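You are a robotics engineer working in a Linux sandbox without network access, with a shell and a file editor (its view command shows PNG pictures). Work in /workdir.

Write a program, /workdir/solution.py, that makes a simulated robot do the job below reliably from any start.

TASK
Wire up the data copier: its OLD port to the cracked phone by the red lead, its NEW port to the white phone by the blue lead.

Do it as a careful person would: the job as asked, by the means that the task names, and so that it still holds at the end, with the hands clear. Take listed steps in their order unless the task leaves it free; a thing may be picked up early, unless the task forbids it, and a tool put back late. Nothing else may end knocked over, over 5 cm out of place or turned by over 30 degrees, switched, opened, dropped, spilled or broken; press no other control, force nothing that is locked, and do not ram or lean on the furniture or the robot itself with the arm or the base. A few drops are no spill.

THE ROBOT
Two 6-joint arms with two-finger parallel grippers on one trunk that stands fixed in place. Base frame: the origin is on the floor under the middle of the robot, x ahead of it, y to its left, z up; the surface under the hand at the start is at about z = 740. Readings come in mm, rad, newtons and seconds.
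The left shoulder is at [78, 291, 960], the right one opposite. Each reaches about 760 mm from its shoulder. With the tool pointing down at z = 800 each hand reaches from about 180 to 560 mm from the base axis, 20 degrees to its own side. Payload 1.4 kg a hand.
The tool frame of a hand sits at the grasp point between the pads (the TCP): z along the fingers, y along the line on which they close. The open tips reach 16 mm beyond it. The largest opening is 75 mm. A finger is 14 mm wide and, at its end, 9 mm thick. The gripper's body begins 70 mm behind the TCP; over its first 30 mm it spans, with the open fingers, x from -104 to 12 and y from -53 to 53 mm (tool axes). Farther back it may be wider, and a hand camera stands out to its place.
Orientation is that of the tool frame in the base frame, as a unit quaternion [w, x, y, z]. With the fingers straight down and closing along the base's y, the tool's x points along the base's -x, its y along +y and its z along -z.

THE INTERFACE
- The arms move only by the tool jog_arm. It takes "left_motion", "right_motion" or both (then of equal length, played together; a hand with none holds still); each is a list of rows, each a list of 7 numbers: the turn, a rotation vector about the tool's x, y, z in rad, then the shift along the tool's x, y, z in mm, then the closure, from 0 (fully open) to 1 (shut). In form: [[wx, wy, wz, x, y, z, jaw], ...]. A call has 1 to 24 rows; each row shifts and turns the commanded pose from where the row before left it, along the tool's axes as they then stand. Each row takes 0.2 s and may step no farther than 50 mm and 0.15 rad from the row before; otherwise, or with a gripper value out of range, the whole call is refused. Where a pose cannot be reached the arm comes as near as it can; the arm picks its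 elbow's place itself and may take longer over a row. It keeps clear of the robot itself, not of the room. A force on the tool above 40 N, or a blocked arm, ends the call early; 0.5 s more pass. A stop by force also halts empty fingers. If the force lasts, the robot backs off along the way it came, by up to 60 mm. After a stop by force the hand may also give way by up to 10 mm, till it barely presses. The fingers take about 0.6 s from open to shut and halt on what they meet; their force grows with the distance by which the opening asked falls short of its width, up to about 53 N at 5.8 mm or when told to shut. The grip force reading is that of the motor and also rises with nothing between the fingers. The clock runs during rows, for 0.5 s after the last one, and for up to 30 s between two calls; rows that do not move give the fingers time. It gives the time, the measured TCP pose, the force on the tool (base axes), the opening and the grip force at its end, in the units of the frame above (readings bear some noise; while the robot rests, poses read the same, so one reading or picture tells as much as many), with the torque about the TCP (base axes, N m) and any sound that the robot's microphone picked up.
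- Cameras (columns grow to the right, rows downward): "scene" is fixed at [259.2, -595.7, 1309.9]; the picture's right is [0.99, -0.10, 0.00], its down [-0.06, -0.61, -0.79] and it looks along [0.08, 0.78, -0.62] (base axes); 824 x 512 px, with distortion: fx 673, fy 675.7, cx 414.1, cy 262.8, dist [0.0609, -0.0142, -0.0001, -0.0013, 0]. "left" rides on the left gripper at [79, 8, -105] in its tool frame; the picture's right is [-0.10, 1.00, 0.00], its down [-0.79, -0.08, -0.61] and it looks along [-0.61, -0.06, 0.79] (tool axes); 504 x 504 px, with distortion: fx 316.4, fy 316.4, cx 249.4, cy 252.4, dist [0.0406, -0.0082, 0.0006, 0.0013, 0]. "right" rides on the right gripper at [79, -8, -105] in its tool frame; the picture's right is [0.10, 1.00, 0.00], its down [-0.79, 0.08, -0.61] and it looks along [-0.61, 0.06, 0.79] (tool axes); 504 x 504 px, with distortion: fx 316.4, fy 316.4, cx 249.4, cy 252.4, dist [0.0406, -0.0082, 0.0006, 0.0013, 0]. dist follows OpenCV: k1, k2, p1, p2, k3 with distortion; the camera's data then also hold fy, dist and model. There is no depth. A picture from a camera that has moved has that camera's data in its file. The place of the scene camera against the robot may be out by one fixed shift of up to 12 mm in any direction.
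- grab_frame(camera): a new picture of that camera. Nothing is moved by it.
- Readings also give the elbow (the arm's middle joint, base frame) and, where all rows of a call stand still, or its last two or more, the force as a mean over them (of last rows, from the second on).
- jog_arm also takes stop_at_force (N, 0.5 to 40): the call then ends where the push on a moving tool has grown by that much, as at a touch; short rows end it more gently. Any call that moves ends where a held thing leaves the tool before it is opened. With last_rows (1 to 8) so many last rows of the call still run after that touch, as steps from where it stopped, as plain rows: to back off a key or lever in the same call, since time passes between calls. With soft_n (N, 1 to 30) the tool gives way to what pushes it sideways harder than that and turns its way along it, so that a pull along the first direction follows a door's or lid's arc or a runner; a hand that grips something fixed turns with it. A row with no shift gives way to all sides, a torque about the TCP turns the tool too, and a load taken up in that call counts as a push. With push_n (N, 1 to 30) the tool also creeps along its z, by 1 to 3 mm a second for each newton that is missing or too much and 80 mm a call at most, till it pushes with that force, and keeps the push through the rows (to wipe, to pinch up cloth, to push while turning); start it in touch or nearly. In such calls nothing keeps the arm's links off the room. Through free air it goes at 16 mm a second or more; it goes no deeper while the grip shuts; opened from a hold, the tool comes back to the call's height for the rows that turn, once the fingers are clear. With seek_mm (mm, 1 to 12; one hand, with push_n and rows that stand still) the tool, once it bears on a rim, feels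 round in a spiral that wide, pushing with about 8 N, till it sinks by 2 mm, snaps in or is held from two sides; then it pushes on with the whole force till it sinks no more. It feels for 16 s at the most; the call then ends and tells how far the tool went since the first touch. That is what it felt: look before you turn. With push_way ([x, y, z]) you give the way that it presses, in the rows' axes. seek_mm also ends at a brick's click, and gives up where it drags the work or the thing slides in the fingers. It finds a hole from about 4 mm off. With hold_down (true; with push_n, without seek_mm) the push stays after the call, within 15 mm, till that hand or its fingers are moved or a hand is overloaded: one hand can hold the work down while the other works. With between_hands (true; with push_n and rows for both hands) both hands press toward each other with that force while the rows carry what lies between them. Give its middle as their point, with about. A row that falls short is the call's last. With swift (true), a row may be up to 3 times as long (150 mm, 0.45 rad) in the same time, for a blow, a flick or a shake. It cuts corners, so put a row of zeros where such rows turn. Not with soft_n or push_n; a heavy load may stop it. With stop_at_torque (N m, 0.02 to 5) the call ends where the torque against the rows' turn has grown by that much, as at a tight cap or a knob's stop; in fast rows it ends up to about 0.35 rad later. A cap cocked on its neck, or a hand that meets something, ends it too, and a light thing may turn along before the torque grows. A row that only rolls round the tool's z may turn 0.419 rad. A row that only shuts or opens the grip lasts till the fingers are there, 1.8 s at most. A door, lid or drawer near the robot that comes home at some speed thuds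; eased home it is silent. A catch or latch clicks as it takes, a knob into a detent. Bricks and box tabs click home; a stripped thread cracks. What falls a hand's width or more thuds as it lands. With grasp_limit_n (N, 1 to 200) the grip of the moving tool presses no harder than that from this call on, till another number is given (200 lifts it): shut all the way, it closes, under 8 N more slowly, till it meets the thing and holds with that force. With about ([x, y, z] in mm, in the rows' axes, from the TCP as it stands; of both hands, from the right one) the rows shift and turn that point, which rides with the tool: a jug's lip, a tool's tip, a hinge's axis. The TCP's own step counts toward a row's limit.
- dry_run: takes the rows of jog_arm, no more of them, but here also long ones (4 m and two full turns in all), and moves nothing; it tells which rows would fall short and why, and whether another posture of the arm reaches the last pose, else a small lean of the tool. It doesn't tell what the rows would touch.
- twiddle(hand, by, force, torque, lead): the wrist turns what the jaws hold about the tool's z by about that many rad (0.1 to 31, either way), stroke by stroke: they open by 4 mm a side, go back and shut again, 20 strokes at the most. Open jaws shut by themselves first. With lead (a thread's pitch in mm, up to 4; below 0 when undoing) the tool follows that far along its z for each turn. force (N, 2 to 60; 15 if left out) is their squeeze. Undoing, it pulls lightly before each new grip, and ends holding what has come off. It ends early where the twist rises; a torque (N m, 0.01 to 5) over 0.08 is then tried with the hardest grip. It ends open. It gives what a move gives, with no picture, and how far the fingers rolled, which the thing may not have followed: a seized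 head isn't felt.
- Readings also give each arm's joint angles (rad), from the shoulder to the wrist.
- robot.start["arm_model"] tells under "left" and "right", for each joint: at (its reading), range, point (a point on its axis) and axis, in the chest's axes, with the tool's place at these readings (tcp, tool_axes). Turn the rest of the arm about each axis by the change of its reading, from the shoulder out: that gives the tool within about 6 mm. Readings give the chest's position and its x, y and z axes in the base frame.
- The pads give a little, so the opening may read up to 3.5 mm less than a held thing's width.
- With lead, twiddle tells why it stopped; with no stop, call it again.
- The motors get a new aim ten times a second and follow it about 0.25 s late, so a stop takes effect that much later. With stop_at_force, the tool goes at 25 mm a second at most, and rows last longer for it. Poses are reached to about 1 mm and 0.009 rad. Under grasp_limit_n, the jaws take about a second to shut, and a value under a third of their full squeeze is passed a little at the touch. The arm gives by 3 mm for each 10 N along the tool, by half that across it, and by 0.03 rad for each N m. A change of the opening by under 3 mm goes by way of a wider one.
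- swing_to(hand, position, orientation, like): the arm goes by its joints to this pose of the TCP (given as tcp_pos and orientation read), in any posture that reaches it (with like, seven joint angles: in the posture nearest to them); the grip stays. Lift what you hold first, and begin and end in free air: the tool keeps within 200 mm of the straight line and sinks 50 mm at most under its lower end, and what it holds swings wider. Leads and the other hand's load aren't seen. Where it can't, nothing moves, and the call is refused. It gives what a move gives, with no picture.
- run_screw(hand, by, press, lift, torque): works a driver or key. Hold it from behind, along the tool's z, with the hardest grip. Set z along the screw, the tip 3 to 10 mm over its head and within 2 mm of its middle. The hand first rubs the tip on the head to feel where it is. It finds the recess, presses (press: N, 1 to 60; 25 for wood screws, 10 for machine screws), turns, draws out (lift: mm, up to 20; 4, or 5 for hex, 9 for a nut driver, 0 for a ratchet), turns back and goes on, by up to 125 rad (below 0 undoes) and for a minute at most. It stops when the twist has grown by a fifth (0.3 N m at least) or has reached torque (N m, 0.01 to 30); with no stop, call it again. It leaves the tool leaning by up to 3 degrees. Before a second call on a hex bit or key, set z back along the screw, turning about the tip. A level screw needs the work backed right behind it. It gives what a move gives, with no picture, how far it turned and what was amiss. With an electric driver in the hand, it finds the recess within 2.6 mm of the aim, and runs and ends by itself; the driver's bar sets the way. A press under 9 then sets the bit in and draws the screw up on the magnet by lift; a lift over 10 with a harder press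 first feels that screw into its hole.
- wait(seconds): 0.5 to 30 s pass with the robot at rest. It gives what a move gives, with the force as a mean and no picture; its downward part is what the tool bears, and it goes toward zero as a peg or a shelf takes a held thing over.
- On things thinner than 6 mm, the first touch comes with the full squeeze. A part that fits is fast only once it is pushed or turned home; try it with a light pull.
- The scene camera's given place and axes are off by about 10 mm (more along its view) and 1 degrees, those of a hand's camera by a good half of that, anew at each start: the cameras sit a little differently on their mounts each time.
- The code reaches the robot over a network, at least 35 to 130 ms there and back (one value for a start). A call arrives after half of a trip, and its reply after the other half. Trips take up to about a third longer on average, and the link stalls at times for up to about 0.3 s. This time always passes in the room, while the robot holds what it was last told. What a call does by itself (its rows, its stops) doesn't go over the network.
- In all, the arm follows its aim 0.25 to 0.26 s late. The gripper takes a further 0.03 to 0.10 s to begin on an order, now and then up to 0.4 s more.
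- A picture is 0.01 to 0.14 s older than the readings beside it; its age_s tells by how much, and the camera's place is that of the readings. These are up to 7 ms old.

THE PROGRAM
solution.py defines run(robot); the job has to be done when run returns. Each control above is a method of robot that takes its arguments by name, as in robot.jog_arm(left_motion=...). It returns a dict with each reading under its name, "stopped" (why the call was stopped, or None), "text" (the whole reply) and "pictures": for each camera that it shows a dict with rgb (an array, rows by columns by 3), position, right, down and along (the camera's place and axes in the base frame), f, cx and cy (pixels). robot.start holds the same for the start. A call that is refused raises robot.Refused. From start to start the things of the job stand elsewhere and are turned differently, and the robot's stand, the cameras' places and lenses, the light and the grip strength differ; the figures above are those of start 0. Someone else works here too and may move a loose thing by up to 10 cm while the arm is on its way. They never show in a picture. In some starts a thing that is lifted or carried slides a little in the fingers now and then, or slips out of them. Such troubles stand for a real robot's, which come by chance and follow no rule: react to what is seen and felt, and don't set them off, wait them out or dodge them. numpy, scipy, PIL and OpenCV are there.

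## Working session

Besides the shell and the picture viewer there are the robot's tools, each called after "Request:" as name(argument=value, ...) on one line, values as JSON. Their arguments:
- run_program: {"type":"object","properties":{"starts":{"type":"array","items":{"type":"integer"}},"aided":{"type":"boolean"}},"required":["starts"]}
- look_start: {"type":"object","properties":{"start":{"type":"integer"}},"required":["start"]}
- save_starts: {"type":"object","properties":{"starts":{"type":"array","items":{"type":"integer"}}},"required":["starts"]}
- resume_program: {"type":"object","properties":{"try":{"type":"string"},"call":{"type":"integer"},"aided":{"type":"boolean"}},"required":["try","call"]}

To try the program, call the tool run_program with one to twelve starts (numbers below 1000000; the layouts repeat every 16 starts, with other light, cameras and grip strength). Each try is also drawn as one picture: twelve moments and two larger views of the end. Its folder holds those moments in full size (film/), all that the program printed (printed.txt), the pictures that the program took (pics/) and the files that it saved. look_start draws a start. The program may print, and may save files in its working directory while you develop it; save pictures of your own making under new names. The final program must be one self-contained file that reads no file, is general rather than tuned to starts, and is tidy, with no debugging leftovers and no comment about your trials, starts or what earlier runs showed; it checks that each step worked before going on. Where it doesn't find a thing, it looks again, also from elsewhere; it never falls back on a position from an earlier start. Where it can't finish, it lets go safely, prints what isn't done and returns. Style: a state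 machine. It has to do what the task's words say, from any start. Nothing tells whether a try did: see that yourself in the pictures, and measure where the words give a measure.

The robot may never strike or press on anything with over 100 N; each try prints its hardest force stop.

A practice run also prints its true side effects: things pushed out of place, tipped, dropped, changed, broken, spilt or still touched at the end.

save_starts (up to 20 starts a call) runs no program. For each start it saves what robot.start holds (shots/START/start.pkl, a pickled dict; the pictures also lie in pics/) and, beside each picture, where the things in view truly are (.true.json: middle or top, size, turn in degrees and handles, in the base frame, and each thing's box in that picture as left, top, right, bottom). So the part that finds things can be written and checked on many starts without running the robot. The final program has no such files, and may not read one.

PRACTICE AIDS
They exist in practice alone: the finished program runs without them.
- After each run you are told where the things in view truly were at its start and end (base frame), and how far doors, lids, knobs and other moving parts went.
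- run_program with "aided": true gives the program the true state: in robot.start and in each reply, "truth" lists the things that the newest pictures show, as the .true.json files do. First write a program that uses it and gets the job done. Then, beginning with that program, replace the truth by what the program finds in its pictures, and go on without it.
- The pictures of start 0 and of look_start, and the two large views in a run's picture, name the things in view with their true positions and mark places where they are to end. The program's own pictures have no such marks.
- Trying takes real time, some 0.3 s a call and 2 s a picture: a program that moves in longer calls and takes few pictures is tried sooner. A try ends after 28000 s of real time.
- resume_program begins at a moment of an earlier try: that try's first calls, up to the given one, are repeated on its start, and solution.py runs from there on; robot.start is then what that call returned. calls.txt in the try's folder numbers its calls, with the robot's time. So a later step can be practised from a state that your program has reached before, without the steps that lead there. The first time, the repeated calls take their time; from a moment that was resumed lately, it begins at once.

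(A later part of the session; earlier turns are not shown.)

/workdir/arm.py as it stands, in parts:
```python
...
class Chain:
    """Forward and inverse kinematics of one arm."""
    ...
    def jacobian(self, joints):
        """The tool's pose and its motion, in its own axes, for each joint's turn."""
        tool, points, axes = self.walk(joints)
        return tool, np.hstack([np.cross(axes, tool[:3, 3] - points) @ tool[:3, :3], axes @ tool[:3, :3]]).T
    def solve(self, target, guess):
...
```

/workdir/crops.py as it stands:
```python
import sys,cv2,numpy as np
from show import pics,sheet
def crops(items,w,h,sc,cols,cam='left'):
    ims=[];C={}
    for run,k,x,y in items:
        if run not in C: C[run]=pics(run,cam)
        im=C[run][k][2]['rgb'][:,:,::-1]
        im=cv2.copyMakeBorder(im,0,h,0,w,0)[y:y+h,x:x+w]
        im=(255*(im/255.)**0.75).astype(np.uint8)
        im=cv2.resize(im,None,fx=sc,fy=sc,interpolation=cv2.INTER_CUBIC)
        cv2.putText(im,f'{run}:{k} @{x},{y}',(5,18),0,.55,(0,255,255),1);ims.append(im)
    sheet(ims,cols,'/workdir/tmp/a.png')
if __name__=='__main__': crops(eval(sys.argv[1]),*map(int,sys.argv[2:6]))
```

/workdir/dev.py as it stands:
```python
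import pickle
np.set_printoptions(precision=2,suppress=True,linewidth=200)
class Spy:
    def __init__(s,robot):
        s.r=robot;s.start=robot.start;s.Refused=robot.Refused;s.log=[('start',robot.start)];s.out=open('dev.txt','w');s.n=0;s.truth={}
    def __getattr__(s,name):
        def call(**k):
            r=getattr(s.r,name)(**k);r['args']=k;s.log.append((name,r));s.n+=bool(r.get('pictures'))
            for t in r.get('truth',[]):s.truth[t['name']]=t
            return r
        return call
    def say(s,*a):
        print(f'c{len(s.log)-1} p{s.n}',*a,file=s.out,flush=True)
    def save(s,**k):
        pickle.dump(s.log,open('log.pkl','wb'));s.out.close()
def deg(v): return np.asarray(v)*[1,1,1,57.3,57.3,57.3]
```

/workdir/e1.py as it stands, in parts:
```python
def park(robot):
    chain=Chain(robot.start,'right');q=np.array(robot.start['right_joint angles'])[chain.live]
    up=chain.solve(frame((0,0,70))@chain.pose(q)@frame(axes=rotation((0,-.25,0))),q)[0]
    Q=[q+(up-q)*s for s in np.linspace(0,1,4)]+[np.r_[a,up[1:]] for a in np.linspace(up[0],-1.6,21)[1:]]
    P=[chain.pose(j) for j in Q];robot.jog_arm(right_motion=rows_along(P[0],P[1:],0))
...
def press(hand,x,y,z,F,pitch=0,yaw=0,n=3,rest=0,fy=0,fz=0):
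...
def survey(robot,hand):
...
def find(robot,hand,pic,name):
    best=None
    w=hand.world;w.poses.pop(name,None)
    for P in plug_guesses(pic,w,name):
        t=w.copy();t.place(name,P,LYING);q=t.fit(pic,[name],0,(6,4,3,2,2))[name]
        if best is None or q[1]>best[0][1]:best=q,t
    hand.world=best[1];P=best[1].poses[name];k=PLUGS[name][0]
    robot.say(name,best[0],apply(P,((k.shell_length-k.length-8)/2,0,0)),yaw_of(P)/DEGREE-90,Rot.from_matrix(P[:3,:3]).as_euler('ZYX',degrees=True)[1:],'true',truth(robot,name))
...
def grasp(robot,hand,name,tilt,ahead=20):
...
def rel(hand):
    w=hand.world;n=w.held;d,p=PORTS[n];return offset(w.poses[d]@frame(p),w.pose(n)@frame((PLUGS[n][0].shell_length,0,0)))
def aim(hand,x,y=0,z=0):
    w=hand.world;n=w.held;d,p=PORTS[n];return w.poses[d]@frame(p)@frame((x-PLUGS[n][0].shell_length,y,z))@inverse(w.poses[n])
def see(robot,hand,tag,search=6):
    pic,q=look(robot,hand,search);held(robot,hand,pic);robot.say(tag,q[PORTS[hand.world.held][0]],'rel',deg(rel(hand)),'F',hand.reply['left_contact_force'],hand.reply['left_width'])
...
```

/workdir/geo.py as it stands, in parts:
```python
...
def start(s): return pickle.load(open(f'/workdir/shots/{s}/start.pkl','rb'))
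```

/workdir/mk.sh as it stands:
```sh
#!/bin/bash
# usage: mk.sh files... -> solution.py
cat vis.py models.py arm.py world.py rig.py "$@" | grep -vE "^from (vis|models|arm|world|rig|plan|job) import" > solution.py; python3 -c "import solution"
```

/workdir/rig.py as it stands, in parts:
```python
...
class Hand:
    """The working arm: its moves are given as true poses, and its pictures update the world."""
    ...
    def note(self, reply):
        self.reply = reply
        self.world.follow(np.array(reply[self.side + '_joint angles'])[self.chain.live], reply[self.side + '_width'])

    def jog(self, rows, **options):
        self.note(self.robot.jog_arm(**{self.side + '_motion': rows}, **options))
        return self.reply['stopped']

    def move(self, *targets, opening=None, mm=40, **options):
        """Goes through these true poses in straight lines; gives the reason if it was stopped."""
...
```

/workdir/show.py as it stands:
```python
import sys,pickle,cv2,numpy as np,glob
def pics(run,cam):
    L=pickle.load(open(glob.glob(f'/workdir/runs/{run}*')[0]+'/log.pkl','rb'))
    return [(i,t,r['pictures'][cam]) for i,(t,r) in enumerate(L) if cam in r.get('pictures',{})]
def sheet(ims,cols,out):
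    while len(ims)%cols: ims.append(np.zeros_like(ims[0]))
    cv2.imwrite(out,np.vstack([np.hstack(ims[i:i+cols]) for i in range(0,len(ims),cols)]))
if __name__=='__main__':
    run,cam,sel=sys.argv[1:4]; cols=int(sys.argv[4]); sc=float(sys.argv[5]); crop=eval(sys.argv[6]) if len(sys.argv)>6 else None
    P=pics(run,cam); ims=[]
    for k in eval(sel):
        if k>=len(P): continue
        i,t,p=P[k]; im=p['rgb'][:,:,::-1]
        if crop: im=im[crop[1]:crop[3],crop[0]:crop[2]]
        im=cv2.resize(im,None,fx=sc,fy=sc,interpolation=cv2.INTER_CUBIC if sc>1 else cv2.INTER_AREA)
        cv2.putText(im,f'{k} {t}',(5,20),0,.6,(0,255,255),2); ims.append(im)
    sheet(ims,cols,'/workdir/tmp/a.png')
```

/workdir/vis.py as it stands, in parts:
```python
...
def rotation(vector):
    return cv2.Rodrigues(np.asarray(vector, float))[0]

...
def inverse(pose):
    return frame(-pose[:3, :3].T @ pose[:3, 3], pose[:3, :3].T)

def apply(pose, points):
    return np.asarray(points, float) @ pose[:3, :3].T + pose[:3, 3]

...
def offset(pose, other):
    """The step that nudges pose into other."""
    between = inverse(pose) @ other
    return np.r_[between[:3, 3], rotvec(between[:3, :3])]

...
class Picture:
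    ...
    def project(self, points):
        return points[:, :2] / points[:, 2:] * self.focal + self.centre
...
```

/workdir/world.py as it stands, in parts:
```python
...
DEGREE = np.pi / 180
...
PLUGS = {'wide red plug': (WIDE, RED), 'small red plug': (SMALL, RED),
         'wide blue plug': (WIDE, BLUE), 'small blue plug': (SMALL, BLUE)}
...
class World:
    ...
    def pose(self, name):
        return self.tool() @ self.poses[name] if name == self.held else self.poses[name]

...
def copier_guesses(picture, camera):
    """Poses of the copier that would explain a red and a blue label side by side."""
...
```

```bash
cd /workdir && tail -n +10 runs/006_start0/dev.txt | cut -c1-190; python3 crops.py "[('006',k,190,170) for k in (10,13,18,22,26,28,29,31,33,34,37,40)]" 110 110 3 4
```

```text
c10 p4 shut 15.3 53.5 [0.6, -0.9, 0.9]
c10 p4 held [-11.58  -0.    19.98] 28.41
c11 p5   held (30, 0.81) [-11.22  -1.52  20.18] 28.31 world [386.4   17.65 744.7 ] [-151.81    0.     -0.11] true ([395.0, 28.0, 745.0], -151.0, 90, [740.0, 749.0])
c13 p6   held (30, 0.81) [-11.39  -1.65  20.38] 28.49 world [383.13  19.55 767.54] [-151.92    0.79   -0.3 ] true ([391.0, 30.0, 768.0], -151.0, 89, [763.0, 773.0])
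c15 p7   held (21, 0.95) [-11.4   -1.63  20.52] 28.72 world [416.53 -50.9  777.43] [-137.19   -0.1     0.05] true ([427.0, -40.0, 778.0], -136.0, 90, [773.0, 782.0])
c15 p7 -25 (482, 0.91) rel [-25.35  -8.17  -1.33   0.05  -0.1   -0.38] F [-2.4, 2.5, 0.9] 15.3
c17 p8   held (19, 0.95) [-11.5   -1.62  20.67] 28.59 world [426.87 -61.89 776.07] [-136.93   -0.35    0.03] true ([437.0, -50.0, 776.0], -136.0, 90, [772.0, 781.0])
c17 p8 -10 (567, 0.92) rel [-10.26  -8.14  -2.58   0.03  -0.35  -0.1 ] F [-3.6, 3.7, 0.4] 15.3
c19 p9 -6 t 23.7 pre [-5.7 -9.5 -1.4] rel [-5.9 -9.1 -1.9  0.  -0.2 -0.1] F [-2.3  0.4  1.1] H [-11.6  -1.6  20.7] 28.7 (18, 0.91)
c21 p10 -3 t 25.4 pre [-4.2 -9.3 -1.8] rel [ -3.5 -10.   -1.6   0.   -0.2  -0.1] F [-0.7 -0.4  0.3] H [-11.6  -1.6  20.8] 28.7 (17, 0.92)
c23 p11 F0 t 27.2 pre [  0.1 -10.3  -0. ] rel [-0.6 -9.9 -1.2  0.  -0.3 -0.1] F [-1.1 -0.9 -0.9] H [-11.7  -1.6  20.9] 28.6 (17, 0.96)
c25 p12 F2 t 29.0 pre [ 2.  -9.1 -0.2] rel [  1.5 -10.   -0.2  -0.1  -0.3   0. ] F [-3.8  0.2  0.1] H [-11.7  -1.6  21.1] 28.7 (17, 0.92)
c27 p13 F4 t 30.7 pre [ 1.3 -9.2 -0.9] rel [  1.6 -10.   -0.8  -0.1  -0.4   0.1] F [ 0.  -1.  -1.6] H [-11.8  -1.6  21.2] 28.6 (17, 0.92)
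c29 p14 F6 t 32.3 pre [ 2.5 -8.1  0.4] rel [  1.6 -10.   -0.7  -0.1  -0.4   0. ] F [-10.2  -2.2  -0.5] H [-11.9  -1.6  21.4] 28.5 (17, 0.94)
c30 p14 STOPPED stopped in row 3 (left hand): the arm was blocked; the commanded pose is now the measured one
c30 p14 ['stops so far: 1', 'stopped in row 3 (left hand): the arm was blocked; the commanded pose is now the measured one']
c31 p15 F9 t 34.5 pre [ -9.2 -11.9  -5.2] rel [ -7.1 -10.2  -4.4  -0.1   1.6   0. ] F [ 0.1 -0.1 -0.7] H [-11.9  -1.6  21.4] 28.4 (17, 0.94)
c32 p15 STOPPED stopped in row 6 (left hand): the arm was blocked; the commanded pose is now the measured one
c32 p15 ['stops so far: 2', 'stopped in row 6 (left hand): the arm was blocked; the commanded pose is now the measured one']
c33 p16 F12 t 37.4 pre [-10.5  -8.6  -6.3] rel [-10.3 -10.   -5.9   0.1   2.2  -0. ] F [-0.4  0.4  0.5] H [-11.8  -1.5  21.3] 28.4 (21, 0.95)
c34 p16 STOPPED stopped in row 7 (left hand): the arm was blocked; the commanded pose is now the measured one
c34 p16 ['stops so far: 3', 'stopped in row 7 (left hand): the arm was blocked; the commanded pose is now the measured one']
c35 p17 F15 t 40.4 pre [-10.1  -8.4  -5.8] rel [-9.1 -9.3 -4.9  0.3  1.8 -0. ] F [-0.8 -0.2  0.1] H [-11.8  -1.6  21.4] 28.4 (20, 0.95)
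c36 p17 STOPPED stopped in row 8 (left hand): the arm was blocked; the commanded pose is now the measured one
c36 p17 ['stops so far: 4', 'stopped in row 8 (left hand): the arm was blocked; the commanded pose is now the measured one']
c37 p18 F18 t 43.7 pre [-13.5  -8.1  -5.8] rel [-13.5  -8.3  -6.7   0.1   2.8  -0. ] F [-1.9 -1.  -0.7] H [-11.8  -1.5  21.4] 28.5 (21, 0.95)
c38 p18 ['stops so far: 4']
c39 p19 F12 t 46.1 pre [ 6.6 -3.2  3. ] rel [ 6.2 -2.4  2.6  0.7 -2.2  0.4] F [-19.   -1.7  -0.9] H [-11.9  -1.6  21.6] 28.2 (16, 0.75)
c40 p19 ['stops so far: 4']
c41 p20 F6 t 48.0 pre [ 4.4 -5.8  2.2] rel [ 2.  -6.9  0.5  0.3 -0.7  0.1] F [-9.5 -0.6 -1.9] H [-12.   -1.6  21.7] 28.6 (17, 0.94)
c42 p20 ['stops so far: 4']
c43 p21 F3 t 49.7 pre [ 1.  -7.9 -0.6] rel [ 2.  -6.9  0.4  0.4 -0.6  0.1] F [-8.3 -1.   0.4] H [-12.   -1.5  21.8] 28.7 (17, 1.0)
c44 p21 ['stops so far: 4']
c45 p22 F0 t 51.5 pre [ 1.7 -5.8 -0.3] rel [ 2.  -6.8  0.3  0.4 -0.6  0.1] F [-7.6  0.4 -0.1] H [-12.   -1.5  21.8] 28.7 (17, 0.94)
c46 p22 ['stops so far: 4']
c47 p23 -6 t 53.2 pre [ 2.9  0.4 -0.3] rel [ 2.9 -0.4 -0.8  0.2 -2.  -0. ] F [-0.5 -1.9 -0.2] H [-12.3  -1.5  21.6] 28.5 (12, 1.0)
c48 p23 ['stops so far: 4']
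c49 p24 -6 t 54.8 pre [ 2.9  0.2 -0.7] rel [ 3.  -0.4 -0.6  0.2 -2.3  0. ] F [ 1.1 -0.3 -0.3] H [-12.5  -1.5  21.6] 28.2 (12, 1.0)
c50 p24 ['stops so far: 4']
c51 p25 -3 t 56.5 pre [ 2.1 -0.1 -1.1] rel [ 3.  -0.3 -0.4  0.1 -2.3  0.1] F [-3.5 -0.7 -1.2] H [-12.5  -1.5  21.5] 27.8 (12, 1.0)
c52 p25 ['stops so far: 4']
c53 p26 -3 t 58.2 pre [ 2.9  0.  -0.9] rel [ 3.  -0.3 -0.4  0.1 -2.2 -0.1] F [-5.3 -1.2 -1.8] H [-12.5  -1.5  21.5] 27.4 (12, 1.0)
c54 p26 ['stops so far: 4']
c55 p27 F0 t 60.0 pre [ 2.9 -0.5 -0.1] rel [ 3.1 -0.3 -0.3  0.1 -2.1 -0.1] F [-5.2 -1.7 -2. ] H [-12.5  -1.5  21.5] 27.1 (11, 0.97)
c56 p27 ['stops so far: 4']
c57 p28 F2 t 61.6 pre [4.8 1.  0.1] rel [ 4.3 -0.  -0.2  0.  -2.   0. ] F [-6.3 -1.1 -5.5] H [-12.6  -1.5  21.6] 26.8 (10, 1.0)
c58 p28 ['stops so far: 4']
c59 p29 F4 t 63.2 pre [5.2 0.3 0.1] rel [ 4.5 -0.  -0.2 -0.2 -2.  -0. ] F [-8.3 -1.1  0. ] H [-12.6  -1.5  21.6] 26.4 (10, 1.0)
c60 p29 ['stops so far: 4']
c61 p30 F6 t 64.9 pre [6.6 1.2 0.4] rel [ 5.9  0.1 -0.2 -0.2 -1.  -0. ] F [-8.2 -2.2 -2.5] H [-12.6  -1.4  21.6] 26.2 (8, 1.0)
c62 p30 ['stops so far: 4']
c63 p31 F9 t 66.7 pre [8.  1.  0.2] rel [ 7.   0.2 -0.2 -0.2 -1.1 -0.2] F [-12.1  -0.9  -2.3] H [-12.6  -1.4  21.7] 26.0 (8, 1.0)
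c64 p31 STOPPED stopped in row 3 (left hand): the arm was blocked; the commanded pose is now the measured one
c64 p31 ['stops so far: 5', 'stopped in row 3 (left hand): the arm was blocked; the commanded pose is now the measured one']
c65 p32 F12 t 68.9 pre [ 3.6 -1.8 -1.5] rel [ 6.2  0.1 -0.1 -0.2 -0.7 -0.1] F [ 0.2 -0.5 -0.5] H [-12.7  -1.4  21.7] 25.9 (8, 1.0)
c66 p32 STOPPED stopped in row 6 (left hand): the arm was blocked; the commanded pose is now the measured one
c66 p32 ['stops so far: 6', 'stopped in row 6 (left hand): the arm was blocked; the commanded pose is now the measured one']
c67 p33 F15 t 71.8 pre [ 9.5  0.  -0.3] rel [ 9.5  0.3 -0.1 -0.1 -0.9 -0.1] F [ 1.1  0.2 -0.9] H [-12.5  -1.4  21.9] 26.1 (11, 0.91)
c68 p33 STOPPED stopped in row 8 (left hand): the arm was blocked; the commanded pose is now the measured one
c68 p33 ['heard: snap', 'stops so far: 7', 'stopped in row 8 (left hand): the arm was blocked; the commanded pose is now the measured one']
c69 p34 F18 t 75.0 pre [10.9  0.6  0. ] rel [11.2  0.3 -0.1  0.3 -1.4 -0.1] F [-1.4 -0.5 -0.6] H [-12.4  -1.5  22.2] 26.0 (13, 0.77)
c70 p34 ['stops so far: 7']
c71 p35 F12 t 77.2 pre [14.5  1.   2.9] rel [11.9  0.1  3.9  0.6 -2.1 -0.1] F [-15.   -1.4  -2.4] H [-12.5  -1.6  22.4] 26.0 (18, 0.89)
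c72 p35 ['stops so far: 7']
c73 p36 F6 t 79.0 pre [10.3 -0.9  1.4] rel [11.6  0.2 -0.4  0.2 -1.1  0.1] F [-11.3  -0.2  -1.9] H [-12.6  -1.6  22.6] 25.9 (13, 0.85)
c74 p36 ['stops so far: 7']
c75 p37 F0 t 81.0 pre [10.5  1.  -0.4] rel [11.7  0.1 -0.3  0.1 -2.5  0.1] F [-2.6 -0.6 -2.2] H [-12.7  -1.7  22.7] 25.7 (13, 0.85)
c75 p37 ([458.0, -59.0, 779.0], -135.0, 90, [774.0, 784.0])
c76 p37 ['stops so far: 7']
c77 p38 F-2 t 82.7 pre [11.2 -2.1 -1.3] rel [11.8 -0.  -0.5  0.1 -1.4 -0.1] F [-2.9  0.3 -2.9] H [-12.8  -1.8  22.9] 25.6 (13, 0.85)
c78 p38 ['stops so far: 7']
c79 p39 F-4 t 84.4 pre [11.  -0.6 -0.3] rel [11.8 -0.1 -0.5  0.2 -1.4 -0.1] F [ 9.5  0.4 -2.2] H [-12.8  -1.8  23. ] 25.5 (13, 0.85)
c80 p39 ['stops so far: 7']
c81 p40 F-6 t 86.1 pre [ 9.6 -1.7 -1.5] rel [11.9 -0.1 -0.5  0.2 -1.3 -0.1] F [ 8.5  0.8 -2.5] H [-12.9  -1.9  23.1] 25.3 (13, 0.85)
```

View /workdir/tmp/a.png

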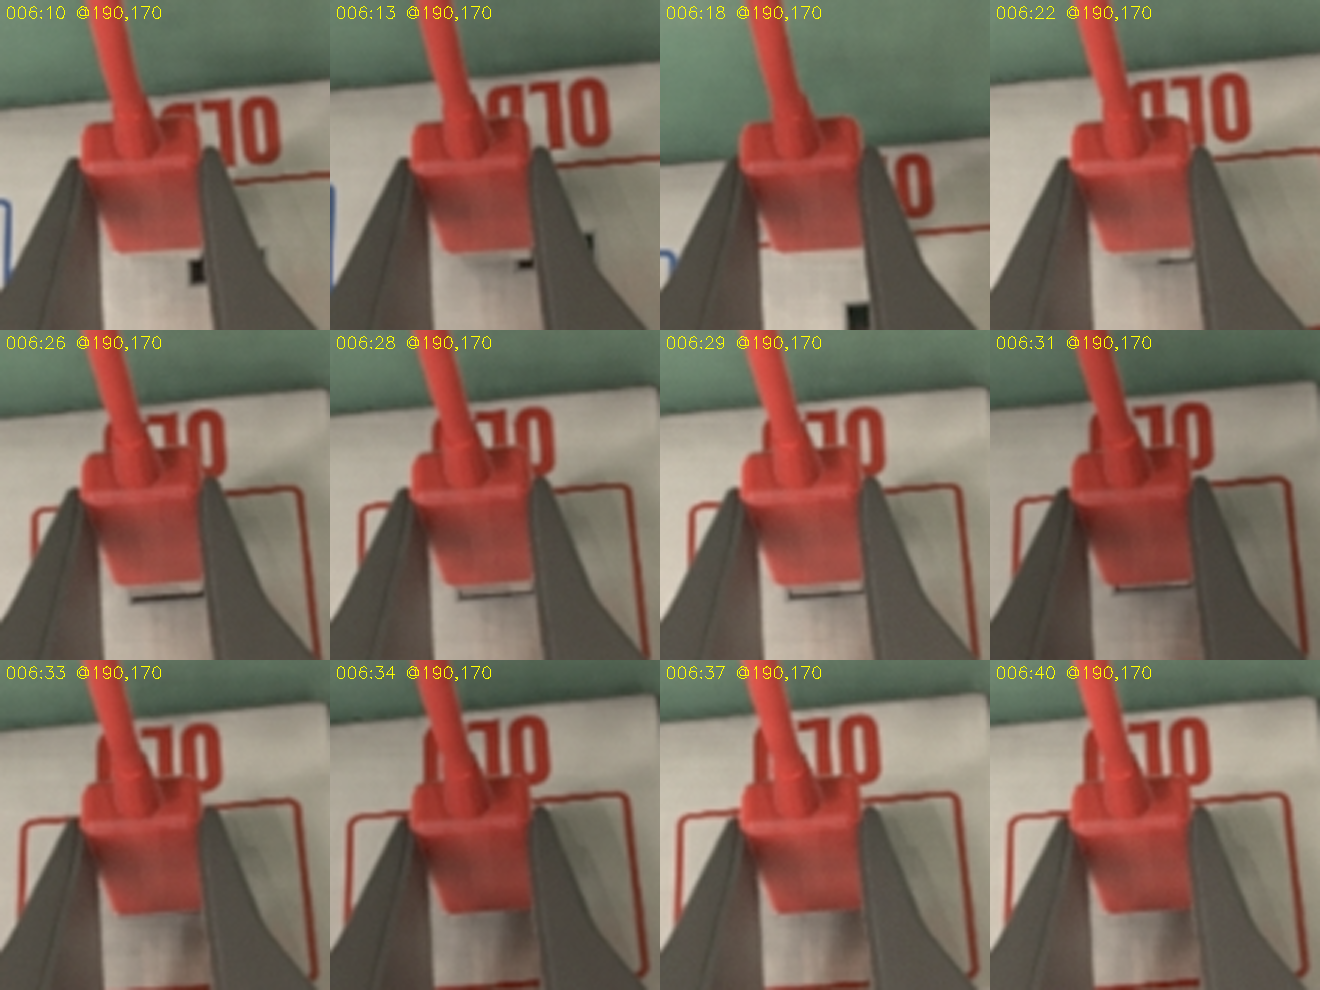

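```bash
cd /workdir
cat > t9.py <<'E'
import pickle,numpy as np,sys,cv2
from rig import *
np.set_printoptions(precision=1,suppress=True,linewidth=200)
L=pickle.load(open(f'runs/006_start0/log.pkl','rb'))
ch=Chain(L[0][1],'left')
print([k for k in L[68][1].keys() if not k.startswith(('left','right'))],L[68][1].get('heard'))
for i,(n,r) in enumerate(L):
    if 'qc' not in r or r['stopped']:continue
    q=np.array(r['left_joint angles'])[ch.live];T,J=ch.jacobian(q)
    w=np.r_[T[:3,:3].T@r['left_contact_force'],T[:3,:3].T@r['left_ft_torque']*1000]
    tau=-J.T@w/1000;e=(r['qc']-q)*1000
    K=np.array([80,80,80,10,10,10.]);qa=q+tau/K
    O=rotation((0,0,-np.pi/4));Ta,Tc=ch.pose(qa),ch.pose(r['qc'])
    print(i,'e',e,'tau',tau.round(2).tolist(),'bias',O.T@(Ta[:3,3]-Tc[:3,3]),offset(Tc,Ta)[3:]*57.3,'err',O.T@(Tc[:3,3]-T[:3,3]))
E
python3 t9.py
```

```text
['stopped', 'text', 't', 'chest position', 'chest axes', 'heard', 'stops so far', 'stopped in row 8 (left hand)', 'truth', 'pictures', 'args', 'qc', 'qg'] snap
18 e [ 1.4  0.3 -9.9 15.7  0.6  3.5] tau [0.19, 0.14, -0.49, -0.47, -0.05, 0.04] bias [12.4 -1.4  4.1] [ 0.2 -3.3 -0. ] err [-0.2 -0.8  1.5]
20 e [  2.1   1.8 -12.5  12.5   1.4   1.1] tau [-0.27, 0.06, -0.13, -0.11, 0.1, 0.02] bias [ 1.7  4.2 -0.7] [-0.7 -0.8 -0.3] err [ 1.2 -0.9  1.9]
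22 e [  0.4   4.1 -11.   13.7   2.8   3.6] tau [-0.46, -0.62, -0.67, -0.34, 0.16, -0.03] bias [11.5  5.8 10. ] [-1.1 -3.2  0. ] err [0.  0.1 0.1]
24 e [  1.6  -7.1  -8.5 -31.7  -1.   -0.6] tau [0.15, -0.49, -1.23, -0.82, -0.07, 0.03] bias [13.  -1.3  7.3] [ 0.2 -3.2 -0.2] err [11.  -1.   9.5]
26 e [  0.9 -11.  -21.1 -70.4  -2.6  -0.6] tau [-0.57, -0.76, -0.47, -0.11, 0.2, -0.0] bias [-18.4   7.9 -12.2] [-1.4  4.4 -0.3] err [24.1 -0.8 20.1]
28 e [   4.7  -15.2  -26.5 -111.8    2.5   -0.9] tau [-0.9, -1.82, -3.66, -2.37, 0.22, -0.09] bias [31.1 13.1 29.5] [-2.2 -8.6 -0.4] err [35.  -2.  29.3]
38 e [   7.7  -21.   -68.6 -197.7   -9.7    9. ] tau [-0.41, -3.46, -6.92, -4.51, 0.15, -0.03] bias [46.1 12.9 67.1] [ -2.7 -16.7  -0.2] err [64.9 -5.7 61.3]
40 e [  6.   -6.3 -43.9 -84.4  -4.1   7. ] tau [-0.09, -2.55, -4.01, -2.48, 0.07, -0.05] bias [36.4  6.7 40.4] [ -1.4 -11.1   0.2] err [33.6 -4.1 27.5]
42 e [  2.3  -4.9 -24.9 -42.5  -3.4   5.4] tau [-0.3, -1.11, -2.76, -1.89, 0.11, -0.06] bias [34.3  6.5 27.2] [-1.5 -9.4  0.1] err [18.4 -1.9 15.1]
44 e [ 6.8 -1.1 -3.6 12.9 -1.7  5.3] tau [0.4, -1.21, -2.62, -1.73, -0.13, 0.03] bias [50.9 -0.7 39.3] [  0.1 -13.1  -0.1] err [-1.5 -4.1  0.5]
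46 e [ -0.2 -10.6   1.6  41.6   0.3   0.2] tau [-0.92, -0.27, -0.35, -0.23, 0.3, -0.11] bias [14.8 11.8  4.9] [-2.3 -3.5  0.1] err [-8.3 -0.1  0.8]
48 e [-2.3 -9.6 -3.8 49.2 -4.6 -0.9] tau [-0.21, -0.08, 0.18, 0.12, 0.07, -0.01] bias [ 4.9  2.3 -2.7] [-0.8 -1.2 -0.1] err [-8.3  0.2  1.3]
50 e [ -2.    0.2 -20.8  51.5  -2.8  -2.5] tau [-0.22, -1.21, -1.67, -0.97, 0.05, -0.03] bias [34.6  2.7 24.2] [-1.  -9.4 -0.1] err [-4.5  0.6  1.6]
52 e [ -1.9  -2.9 -13.1  45.7  -2.6   0.3] tau [-0.48, -1.74, -2.41, -1.38, 0.17, -0.05] bias [47.6  7.2 36.5] [ -2.1 -12.5  -0.1] err [-5.4  0.4  1.4]
54 e [ -1.   11.2 -36.1  56.9   1.6   0.4] tau [-0.73, -1.85, -2.47, -1.41, 0.21, -0.05] bias [45.4  9.3 38.4] [ -2.2 -12.9  -0.3] err [-2.4  0.7  0.6]
56 e [  1.5   0.3 -32.2   9.5  -0.6  -1.6] tau [-0.38, -3.81, -3.96, -2.0, 0.12, -0.04] bias [54.   7.4 58.9] [ -2.  -15.6  -0.3] err [ 8.6 -0.6  9.3]
58 e [  1.1  -4.8 -40.  -32.1   1.7   0.6] tau [-0.28, -1.44, -2.99, -2.06, 0.1, -0.06] bias [36.5  5.4 28.6] [ -1.3 -10.5   0.1] err [21.   0.3 18.9]
60 e [  2.5  -3.7 -49.5 -96.5  -0.1   1.6] tau [-0.88, -2.64, -3.67, -2.22, 0.26, -0.06] bias [26.9 13.5 32.3] [-2.6 -8.5 -0.3] err [37.6 -0.4 28.7]
62 e [   3.3  -13.3  -60.1 -154.9    0.4    3.6] tau [-0.11, -3.19, -4.94, -3.15, 0.03, 0.01] bias [32.8  4.4 41. ] [ -1.1 -10.8  -0.1] err [53.9 -0.4 45.4]
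70 e [  -0.1  -25.1  -58.8 -207.   -10.7    2.5] tau [-0.27, -3.7, -5.91, -3.85, 0.06, -0.05] bias [36.2  6.1 49.2] [ -1.9 -12.2   0.2] err [64.6 -0.3 59.6]
72 e [ -4.9  -9.6 -34.6 -99.5 -11.3  -2.1] tau [0.22, -2.7, -4.33, -2.77, -0.03, 0.0] bias [43.4 -2.2 45.9] [ -0.9 -12.6   0.1] err [34.3  1.8 26.8]
74 e [  2.1 -12.    4.   44.8   2.6  -2. ] tau [-0.17, -1.49, -1.54, -0.76, 0.08, -0.09] bias [35.3  4.4 23. ] [-1.  -8.6  0.1] err [-9.7 -0.9  1. ]
76 e [-5.1 -0.3  2.6 75.1 -0.4  0. ] tau [0.2, -1.83, -1.78, -0.82, 0.01, -0.0] bias [46.8 -2.8 33.9] [ -0.5 -11.7   0.3] err [-18.3   2.2  -6.3]
78 e [ -2.1   5.5  13.9 111.5  -0.3  -0.8] tau [-0.13, 0.32, 2.44, 2.0, 0.05, 0.04] bias [-26.8  -0.1  -7.3] [ 0.   5.9 -0.2] err [-31.7   0.4 -14.5]
80 e [ -4.2   5.6  29.  142.   -0.1   0.3] tau [0.14, 0.13, 2.13, 1.86, -0.01, 0.03] bias [-9.1 -3.3  1. ] [0.3 2.2 0.2] err [-44.4   1.2 -19.7]
```

```bash
cd /workdir && cat > e3r.py <<'E'
def state(robot,hand,tag):
    w=hand.world;ch=w.chain;r=hand.reply;q=w.joints;T,J=ch.jacobian(q);qc=ch.solve(hand.command,q)[0]
    F=r.get('left_mean force',r['left_contact_force'])
    wr=np.r_[T[:3,:3].T@F,T[:3,:3].T@r['left_ft_torque']*1000]
    robot.say(tag,'t',r['t'],'rel',deg(rel(hand))[[0,1,2,4]].round(1),'e',((qc-q)*1000).round(0),'tau',(-J.T@wr/1000).round(2)[:5],'F',(np.array(F)@w.poses['copier'][:3,:3]).round(1))
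def run(robot):
    robot=Spy(robot)
    try:
        hand=Hand(robot,'left');pic=survey(robot,hand)
        n='wide red plug'
        find(robot,hand,pic,n)
        grasp(robot,hand,n,28*DEGREE)
        for x in(-25,-10):
            hand.move(aim(hand,x,-14),mm=20);see(robot,hand,x)
        hand.world.follow=lambda j,o:setattr(hand.world,'joints',j)
        def still(k=2):
            for i in range(k):hand.note(robot.wait(seconds=1));state(robot,hand,' wait')
            for i in range(k):hand.jog([[0,0,0,0,0,0,1]]*2);state(robot,hand,' zero')
        for F in(2,5):
            press(hand,-4,-14,0,0);state(robot,hand,'-4');still(1)
            press(hand,1.5,-14,0,F);state(robot,hand,f'F{F}');still()
            press(hand,1.5,-14,0,0);state(robot,hand,f'F0');still(1)
            press(hand,-15,-14,0,0);state(robot,hand,'-15');still(1)
        press(hand,1.5,-14,0,12);state(robot,hand,f'F12');still(1)
        press(hand,-15,-14,0,0);state(robot,hand,'-15');still(1)
        for x in(5,10,15,20,10,0,-15):
            press(hand,x,-14,0,0);state(robot,hand,f'x{x}')
    finally: robot.save()
E
./mk.sh dev.py e1.py e3r.py
```

```text
(no output)
```

Request:
run_program(starts=[0])

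```text
start 0: the program ran to its end; ended at 78 s after 58 calls; force stops 0; side effects: wc red lead a is still touched; picture: runs/007_start0/film.png
truly, at the start (base frame, mm): red data lead middle [439.0, 135.0, 742.0]; wide red plug middle [395.0, 28.0, 744.0], turned -151.0 degrees; small red plug middle [539.0, 83.0, 744.0], turned -169.0 degrees; blue data lead middle [267.0, -18.0, 742.0]; wide blue plug middle [362.0, -83.0, 744.0], turned -176.0 degrees; small blue plug middle [211.0, -116.0, 744.0], turned -158.0 degrees; mailer left inner wall middle [164.0, -267.0, 741.0], turned to 0.0 degrees (shut 90.0, open 0.0)
truly, at the end (base frame, mm): red data lead middle [424.0, 73.0, 754.0]; wide red plug middle [429.0, -51.0, 777.0], turned -135.0 degrees; small red plug middle [536.0, 77.0, 744.0], turned -141.0 degrees; blue data lead middle [267.0, -18.0, 742.0]; wide blue plug middle [362.0, -83.0, 744.0], turned -176.0 degrees; small blue plug middle [211.0, -116.0, 744.0], turned -158.0 degrees; mailer right lid wing middle [67.0, -614.0, 741.0], turned to 0.0 degrees (shut 90.0, open 0.0); mailer leaflet middle [278.0, -738.0, 873.0], turned -135.0 degrees; label feeder middle [-106.0, -786.0, 777.0], turned -135.0 degrees; mailer left inner wall middle [164.0, -267.0, 741.0], turned to 0.0 degrees (shut 90.0, open 0.0); mailer right wall top middle [-97.0, -528.0, 741.0], turned to 0.0 degrees (shut 90.0, open 0.0); mailer right inner wall middle [-122.0, -553.0, 741.0], turned to 0.0 degrees (shut 90.0, open 0.0); wrapped phone middle [-216.0, -597.0, 748.0], turned -133.0 degrees; boxed cable middle [-241.0, -700.0, 748.0], turned -132.0 degrees
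truly, parts that move: mailer left inner wall turns from 90 (shut) to 0 (open) degrees: 0 at the start, 0 to 0 on the way, 0 at the end; mailer lid turns from 90 (shut) to 0 (open) degrees: -0 at the start, -0 to -0 on the way, -0 at the end; mailer tuck flap turns from 90 (shut) to 0 (open) degrees: -0 at the start, -0 to -0 on the way, -0 at the end; mailer left lid wing turns from 90 (shut) to 0 (open) degrees: 0 at the start, 0 to 0 on the way, 0 at the end; mailer right lid wing turns from 90 (shut) to 0 (open) degrees: 0 at the start, 0 to 0 on the way, 0 at the end; mailer right wall top turns from 90 (shut) to 0 (open) degrees: 0 at the start, 0 to 0 on the way, 0 at the end; mailer right inner wall turns from 90 (shut) to 0 (open) degrees: 0 at the start, 0 to 0 on the way, 0 at the end
```

```bash
cd /workdir && tail -n +17 runs/007_start0/dev.txt | grep -v "stops so"| cut -c1-190
```

```text
c17 p8 -10 (628, 0.89) rel [ -7.48 -13.47   4.56   0.08   0.22  -0.48] F [-1.9, 2.3, -0.3] 15.3
c18 p8 -4 t 24.3 rel [ -1.9 -13.5   4.6   0.2] e [  2.  -1.  24. -26.   4.   5.] tau [ 0.09  0.21 -0.32 -0.31 -0.01] F [-1.9  0.2  0.9]
c19 p8  wait t 25.9 rel [ -1.9 -13.5   4.6   0.2] e [  2.  -1.  24. -26.   4.   5.] tau [ 0.27 -0.12 -0.41 -0.3  -0.08] F [-1.4  0.4  0.2]
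c20 p8  zero t 27.8 rel [ -3.  -14.5   1.7   0. ] e [  0.  -1.  10. -10.   4.   5.] tau [-0.   -0.05 -0.14 -0.11  0.03] F [-0.4  0.   0.1]
c21 p8 F2 t 29.0 rel [  2.  -13.8   1.   -0.4] e [  0.  -0. -15. -33.  -0.   2.] tau [ 0.16 -0.59 -0.91 -0.55 -0.05] F [-2.2  0.3 -0.5]
c22 p8  wait t 30.5 rel [  2.  -13.1   1.   -0.4] e [  2.  -0. -15. -33.   2.   2.] tau [ 0.01 -0.62 -1.29 -0.85 -0.  ] F [-3.7 -0.  -0.1]
c23 p8  wait t 32.1 rel [  1.8 -13.1   0.5  -0.3] e [  2.  -1. -15. -33.   2.   2.] tau [-0.15 -0.53 -1.3  -0.87  0.01] F [-4.  -0.4  0.1]
c24 p8  zero t 33.1 rel [  1.8 -13.1   0.5  -0.3] e [  2.  -1. -15. -33.   2.   2.] tau [-0.01 -0.48 -1.23 -0.83 -0.  ] F [-3.8 -0.1  0.1]
c25 p8  zero t 34.0 rel [  1.8 -13.1   0.5  -0.3] e [  2.  -1. -15. -33.   2.   2.] tau [ 0.11 -0.47 -1.23 -0.82 -0.02] F [-3.9  0.1  0.1]
c26 p8 F0 t 35.2 rel [  0.8 -14.2  -0.4   0. ] e [ 0.  1. -3.  1.  2.  2.] tau [-0.03  0.67  0.63  0.25 -0.01] F [1.  0.  1.2]
c27 p8  wait t 36.8 rel [  0.8 -14.2  -0.4   0. ] e [ 0.  1. -3.  1.  2.  2.] tau [-0.09  0.06  0.01 -0.    0.01] F [-0.1 -0.1  0.1]
c28 p8  zero t 37.7 rel [  0.8 -14.2  -0.4   0. ] e [ 0.  1. -3.  1.  2.  2.] tau [ 0.05  0.08 -0.01 -0.05 -0.05] F [-0.2  0.2  0.3]
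c29 p8 -15 t 38.9 rel [-16.3 -14.4  -6.    0.6] e [ -0. -14.   3.   0.   2.  -0.] tau [-0.31 -0.01  0.56  0.42  0.14] F [ 2.3 -0.5 -0.7]
c30 p8  wait t 40.5 rel [-16.8 -14.4  -6.2   0.7] e [ -0. -14.   3.  -2.   2.  -0.] tau [ 0.02  0.03  0.37  0.29 -0.01] F [ 1.4  0.1 -0.4]
c31 p8  zero t 42.4 rel [-15.9 -13.3  -3.3   0.7] e [  2. -11.  10. -11.   2.   2.] tau [-0.06 -0.24  0.01  0.11  0.07] F [ 0.6 -0.1 -0.8]
c32 p8 -4 t 43.5 rel [ -2.3 -13.6   5.1  -0.2] e [  2.   6.  10. -12.   4.   2.] tau [ 0.61 -0.99 -1.8  -1.1  -0.19] F [-4.8  1.  -0.7]
c33 p8  wait t 45.1 rel [ -1.8 -14.3   5.3  -0.4] e [  0.   6.  10. -10.   2.   2.] tau [ 0.03 -0.31 -0.74 -0.47  0.02] F [-2.3 -0.  -0.1]
c34 p8  zero t 46.1 rel [ -1.8 -14.3   5.3  -0.4] e [  0.   6.  10. -10.   2.   2.] tau [ 0.13 -0.17 -0.52 -0.33 -0.01] F [-1.7  0.3  0. ]
c35 p8 F5 t 47.2 rel [  2.1 -13.3   5.7   0.4] e [   0.   -8.    0. -135.   -3.    1.] tau [-0.04 -1.29 -3.18 -2.21  0.02] F [-9.7 -0.3  0.3]
c36 p8  wait t 48.8 rel [  2.3 -13.3   6.2   0.3] e [   0.   -7.    0. -135.   -3.    1.] tau [ 0.22 -0.91 -2.23 -1.55 -0.08] F [-6.8  0.2  0.2]
c37 p8  wait t 50.4 rel [  2.3 -13.3   6.2   0.3] e [   0.   -7.    0. -135.   -3.    1.] tau [ 0.15 -0.97 -2.29 -1.6  -0.05] F [-6.8  0.1  0.1]
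c38 p8  zero t 51.3 rel [  2.3 -13.3   6.2   0.3] e [   0.   -7.    0. -135.   -3.    1.] tau [ 0.14 -0.91 -2.09 -1.41 -0.06] F [-6.2  0.  -0. ]
c39 p8  zero t 52.3 rel [  2.3 -13.3   6.2   0.3] e [   0.   -7.    0. -135.   -3.    1.] tau [ 0.   -0.65 -2.07 -1.5   0.  ] F [-6.8 -0.2  0.7]
c40 p8 F0 t 53.5 rel [  1.6 -12.6   4.5   0.3] e [  2.   4.  15. -24.  -1.   0.] tau [-0.44  0.73  1.19  0.69  0.16] F [ 3.1 -0.8  0.7]
c41 p8  wait t 55.0 rel [  1.5 -13.7   4.    0.3] e [  0.   3.  15. -24.  -1.   0.] tau [-0.05  0.23  0.23  0.09  0.01] F [ 0.4 -0.1  0.4]
c42 p8  zero t 56.9 rel [  0.7 -12.6   0.3   0.5] e [  2.  -3.  11. -17.  -1.   0.] tau [ 0.08  0.26  0.19  0.05 -0.04] F [0.1 0.1 0.5]
c43 p8 -15 t 58.0 rel [-14.8 -14.5  -5.4   0.5] e [ -2. -16.   8.   0.  -3.  -2.] tau [ 0.45 -0.15  1.21  0.94 -0.15] F [ 5.3  1.1 -1.8]
c44 p8  wait t 59.6 rel [-16.  -13.9  -6.2   0.7] e [ -0. -16.   6.  -2.  -1.  -2.] tau [-0.03 -0.06  0.31  0.25  0.03] F [ 1.4 -0.1 -0.5]
c45 p8  zero t 61.5 rel [-14.5 -12.8  -1.4   0.2] e [ 2. -7.  8. -5. -1. -0.] tau [-0.12 -0.26  0.12  0.17  0.02] F [ 1.1 -0.2 -0.9]
c46 p8 F12 t 63.0 rel [  4.2 -11.5  12.5  -0.5] e [   3.   -8.  -36. -273.   -8.    1.] tau [ 0.18 -3.04 -5.57 -3.64 -0.09] F [-14.8  -0.2  -1.7]
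c47 p8  wait t 64.6 rel [  4.  -11.3  12.3  -0.2] e [   3.  -11.  -29. -282.   -9.   -1.] tau [ 0.06 -1.8  -4.51 -3.23 -0.04] F [-13.6  -0.3   0.6]
c48 p8  zero t 65.6 rel [  4.  -11.3  12.3  -0.2] e [   3.  -11.  -29. -282.   -9.   -1.] tau [ 0.14 -1.4  -3.95 -2.86 -0.06] F [-12.5  -0.1   0.9]
c49 p8 -15 t 67.1 rel [-16.1 -13.5  -1.2   0.7] e [  2.  -7.  13. -19.   2.  -2.] tau [-0.14  0.21  0.99  0.67  0.08] F [ 3.5 -0.2 -0.5]
c50 p8  wait t 68.7 rel [-15.7 -13.5  -1.5   0.7] e [  2.  -9.  15. -19.   2.  -2.] tau [ 0.07 -0.09  0.34  0.28 -0.02] F [ 1.6  0.2 -0.6]
c51 p8  zero t 69.7 rel [-16.4 -13.5  -2.2   0.8] e [  2.  -9.  13. -19.   2.  -2.] tau [-0.26  0.01  0.33  0.24  0.1 ] F [ 1.4 -0.5 -0.3]
c52 p8 x5 t 70.8 rel [  1.7 -13.5   1.3   1. ] e [  2.   2.  11. -30.   4.   0.] tau [-0.55 -0.1  -0.83 -0.65  0.18] F [-3.2 -1.1  0.7]
c53 p8 x10 t 72.0 rel [  1.8 -13.2   0.1   2.2] e [  3.   2.  14. -55.   2.  -2.] tau [ 0.41 -0.58 -1.6  -1.16 -0.13] F [-5.2  0.6  0.4]
c54 p8 x15 t 73.2 rel [  1.7 -13.1  -2.9   3.3] e [  3.   1.   9. -67.   2.   1.] tau [-0.04 -0.4  -1.29 -1.    0.01] F [-4.3 -0.2  0.6]
c55 p8 x20 t 74.3 rel [  2.1 -13.1  -3.8   4.2] e [  3.   4.   6. -83.   2.   1.] tau [ 0.76 -0.85 -1.66 -1.15 -0.24] F [-4.8  1.3 -0.2]
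c56 p8 x10 t 75.5 rel [  2.2 -15.2  -7.    2.6] e [ -1. -17.  21. -50.   2.  -2.] tau [-0.01 -0.03  1.38  1.13  0.02] F [ 6.   0.2 -1.7]
c57 p8 x0 t 76.7 rel [ -1.  -14.3  -1.8   1. ] e [  0. -11.  20. -26.   2.  -2.] tau [-0.35 -0.05  0.57  0.47  0.14] F [ 2.5 -0.6 -0.8]
c58 p8 x-15 t 77.9 rel [-15.1 -14.5  -1.7   0.9] e [ -0. -13.  23. -26.   2.  -2.] tau [ 0.22 -0.16  0.18  0.17 -0.09] F [ 1.2  0.4 -0.6]
```

```bash
cd /workdir
ls shots/0 shots/0/pics; cat > t10.py <<'E'
import json,glob,pickle,numpy as np
from rig import *
np.set_printoptions(precision=0,suppress=True,linewidth=200)
out={}
for s in range(16):
    st=pickle.load(open(f'shots/{s}/start.pkl','rb'));T={}
    for f in glob.glob(f'shots/{s}/pics/*.true.json'):
        d=json.load(open(f));d=d['things'] if isinstance(d,dict) and 'things' in d else d
        for t in d:T[t['name']]=t
    for c in('right','scene','left'):
        p=Picture(st['pictures'][c]);G=copier_guesses(p,p.told)
        if G:break
    out[s]=dict(O=G[0][:2,3],**{n:(*T[n]['centre'][:2],T[n]['yaw']+90) for n in PLUGS if n in T})
    print(s,c[0],G[0][:2,3],*[np.array(out[s].get(n,(0,0,0))) for n in PLUGS],np.array(st['chest position']),st['chest axes'][0])
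pickle.dump(out,open('tmp/layouts.pkl','wb'))
E
python3 t10.py
```

```text
shots/0:
pics
start.pkl

shots/0/pics:
000_left.json
000_left.png
000_left.true.json
000_right.json
000_right.png
000_right.true.json
000_scene.json
000_scene.png
000_scene.true.json
0 r [434. -92.] [395.  28. -61.] [539.  83. -79.] [362. -83. -86.] [ 211. -116.  -68.] [  1.  -0. 959.] [1.0, -0.0002, 0.0]
1 r [ 445. -157.] [500. -12. -67.] [649.  27. -85.] [369. -54. -39.] [ 289. -187.  -21.] [ -1.   1. 961.] [1.0, -0.0002, 0.0]
2 r [ 409. -120.] [427. -35. -33.] [529.  82. -51.] [309.  16. -47.] [ 211. -103.  -29.] [ -0.   1. 961.] [1.0, -0.0002, 0.0]
3 r [ 473. -137.] [459. -65. -40.] [575.  37. -58.] [ 336. -191.  -46.] [ 240. -313.  -28.] [ -0.  -0. 962.] [1.0, -0.0002, 0.0]
4 r [423. -99.] [340. -67. -36.] [447.  45. -54.] [ 252. -119.  -33.] [ 187. -260.  -15.] [  1.   1. 959.] [1.0, -0.0002, 0.0]
5 r [ 400. -139.] [385.  30. -70.] [536.  62. -88.] [ 357. -122.  -88.] [ 204. -149.  -70.] [ -0.  -0. 960.] [1.0, -0.0002, 0.0]
6 r [ 384. -240.] [ 407. -122.  -32.] [507.  -3. -50.] [ 296. -177.  -46.] [ 200. -299.  -28.] [  1.   0. 959.] [1.0, -0.0002, 0.0]
7 r [ 503. -187.] [529. -77. -43.] [650.  20. -61.] [343. -70. -34.] [ 275. -209.  -16.] [  1.  -0. 959.] [1.0, -0.0002, 0.0]
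8 r [ 367. -170.] [434. -36. -53.] [570.  39. -71.] [ 238. -101.  -25.] [ 194. -250.   -7.] [ -2.   0. 960.] [1.0, -0.0002, 0.0]
9 r [505. -88.] [516. -14.  -3.] [546. 138. -21.] [360. -20. -22.] [ 323. -170.   -4.] [ -0.   0. 960.] [1.0, -0.0002, 0.0]
10 r [482. -37.] [435. 124. -75.] [589. 143. 267.] [351. -32. -58.] [ 233. -132.  -40.] [ -0.  -0. 961.] [1.0, -0.0002, 0.0]
11 r [475. -55.] [458.  16. -39.] [572. 121. -57.] [370. -94. -70.] [ 234. -167.  -52.] [  0.   0. 960.] [1.0, -0.0002, 0.0]
12 r [456. -88.] [427.  70. -70.] [578. 102. -88.] [317.  26. -13.] [ 303. -128.    5.] [ -0.   0. 959.] [1.0, -0.0002, 0.0]
13 r [ 389. -139.] [462. -18. -43.] [582.  80. -61.] [362. -61. -58.] [ 243. -160.  -40.] [ -0.  -0. 960.] [1.0, -0.0002, 0.0]
14 r [ 470. -103.] [399.  27. -35.] [505. 140. -53.] [373. -52. -43.] [ 284. -179.  -25.] [ -0.  -0. 960.] [1.0, 0.0, 0.0]
15 r [ 419. -118.] [359. -73. -35.] [464.  40. -53.] [ 317. -118.  -43.] [ 227. -244.  -25.] [ -0.   0. 960.] [1.0, -0.0002, 0.0]
```

View /workdir/runs/006_start0/film.png

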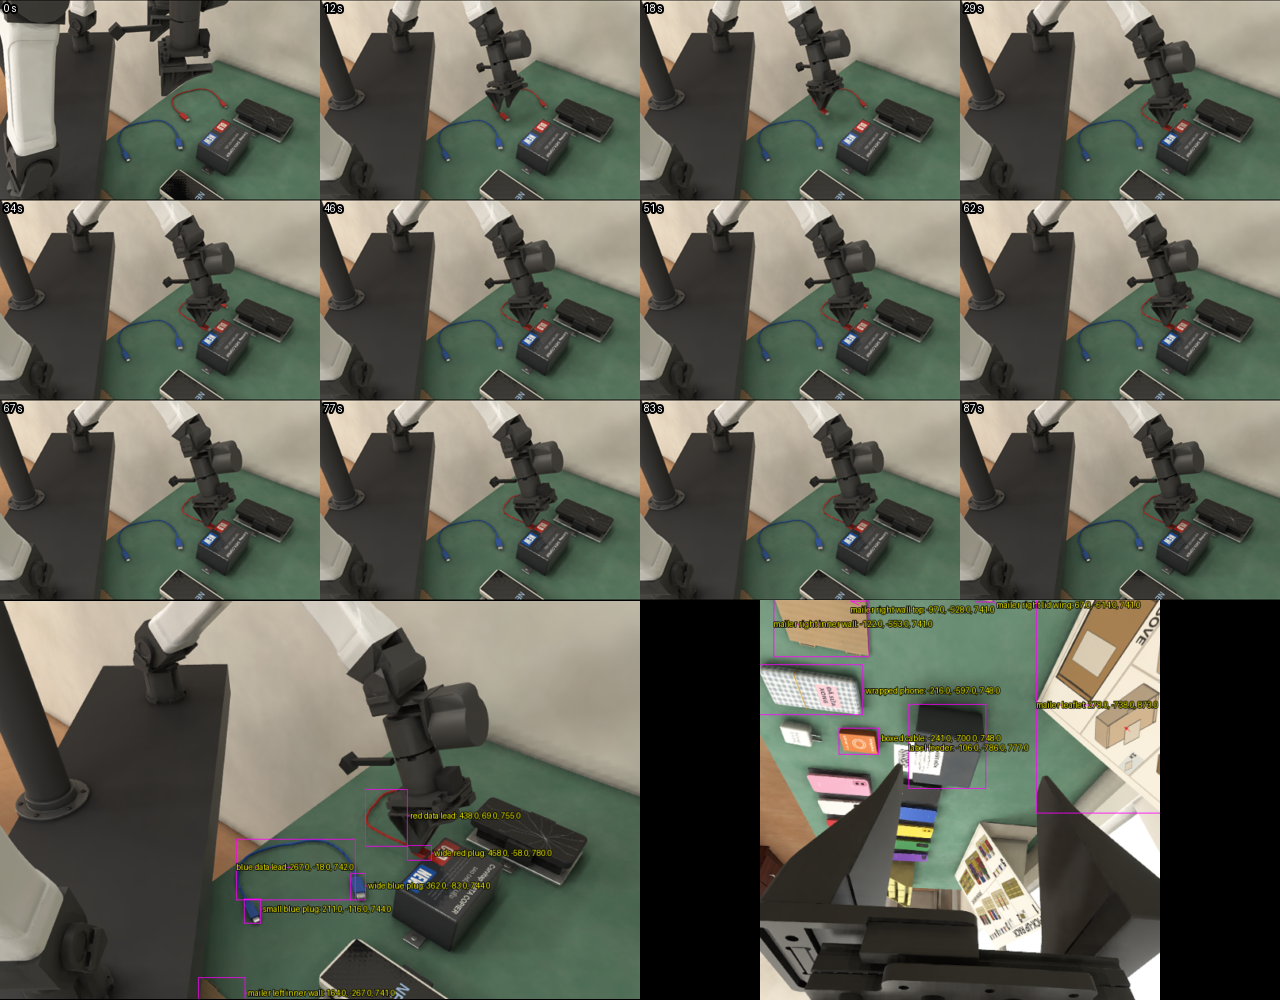

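```bash
cd /workdir && cat > t11.py <<'E'
import pickle,numpy as np,cv2
from rig import *
from show import pics,sheet
ims=[]
def line(im,p,cam,a,b,c):
    P=apply(inverse(cam),np.linspace(a,b,60));P=P[P[:,2]>20]
    if len(P)>1:cv2.polylines(im,[np.clip(p.project(P),-3000,3000).astype(np.int32)],False,c,1,cv2.LINE_AA)
for s in(1,4,6,9):
    st=pickle.load(open(f'shots/{s}/start.pkl','rb'))
    row=[]
    for c in('scene','left','right'):
        p=Picture(st['pictures'][c]);im=np.ascontiguousarray((255*(p.rgb.clip(0,255)/255)**.6).astype(np.uint8)[:,:,::-1])
        for z,col in((865,(0,255,255)),(800,(255,0,255))):
            line(im,p,p.told,(150,-400,z),(150,400,z),col)
        line(im,p,p.told,(150,400,865),(-100,400,865),(0,255,255))
        row.append(cv2.resize(im,None,fx=380/im.shape[0],fy=380/im.shape[0],interpolation=cv2.INTER_AREA))
    ims.append(np.hstack(row))
sheet(ims,1,'tmp/a.png')
E
python3 t11.py
```

```text
(no output)
```

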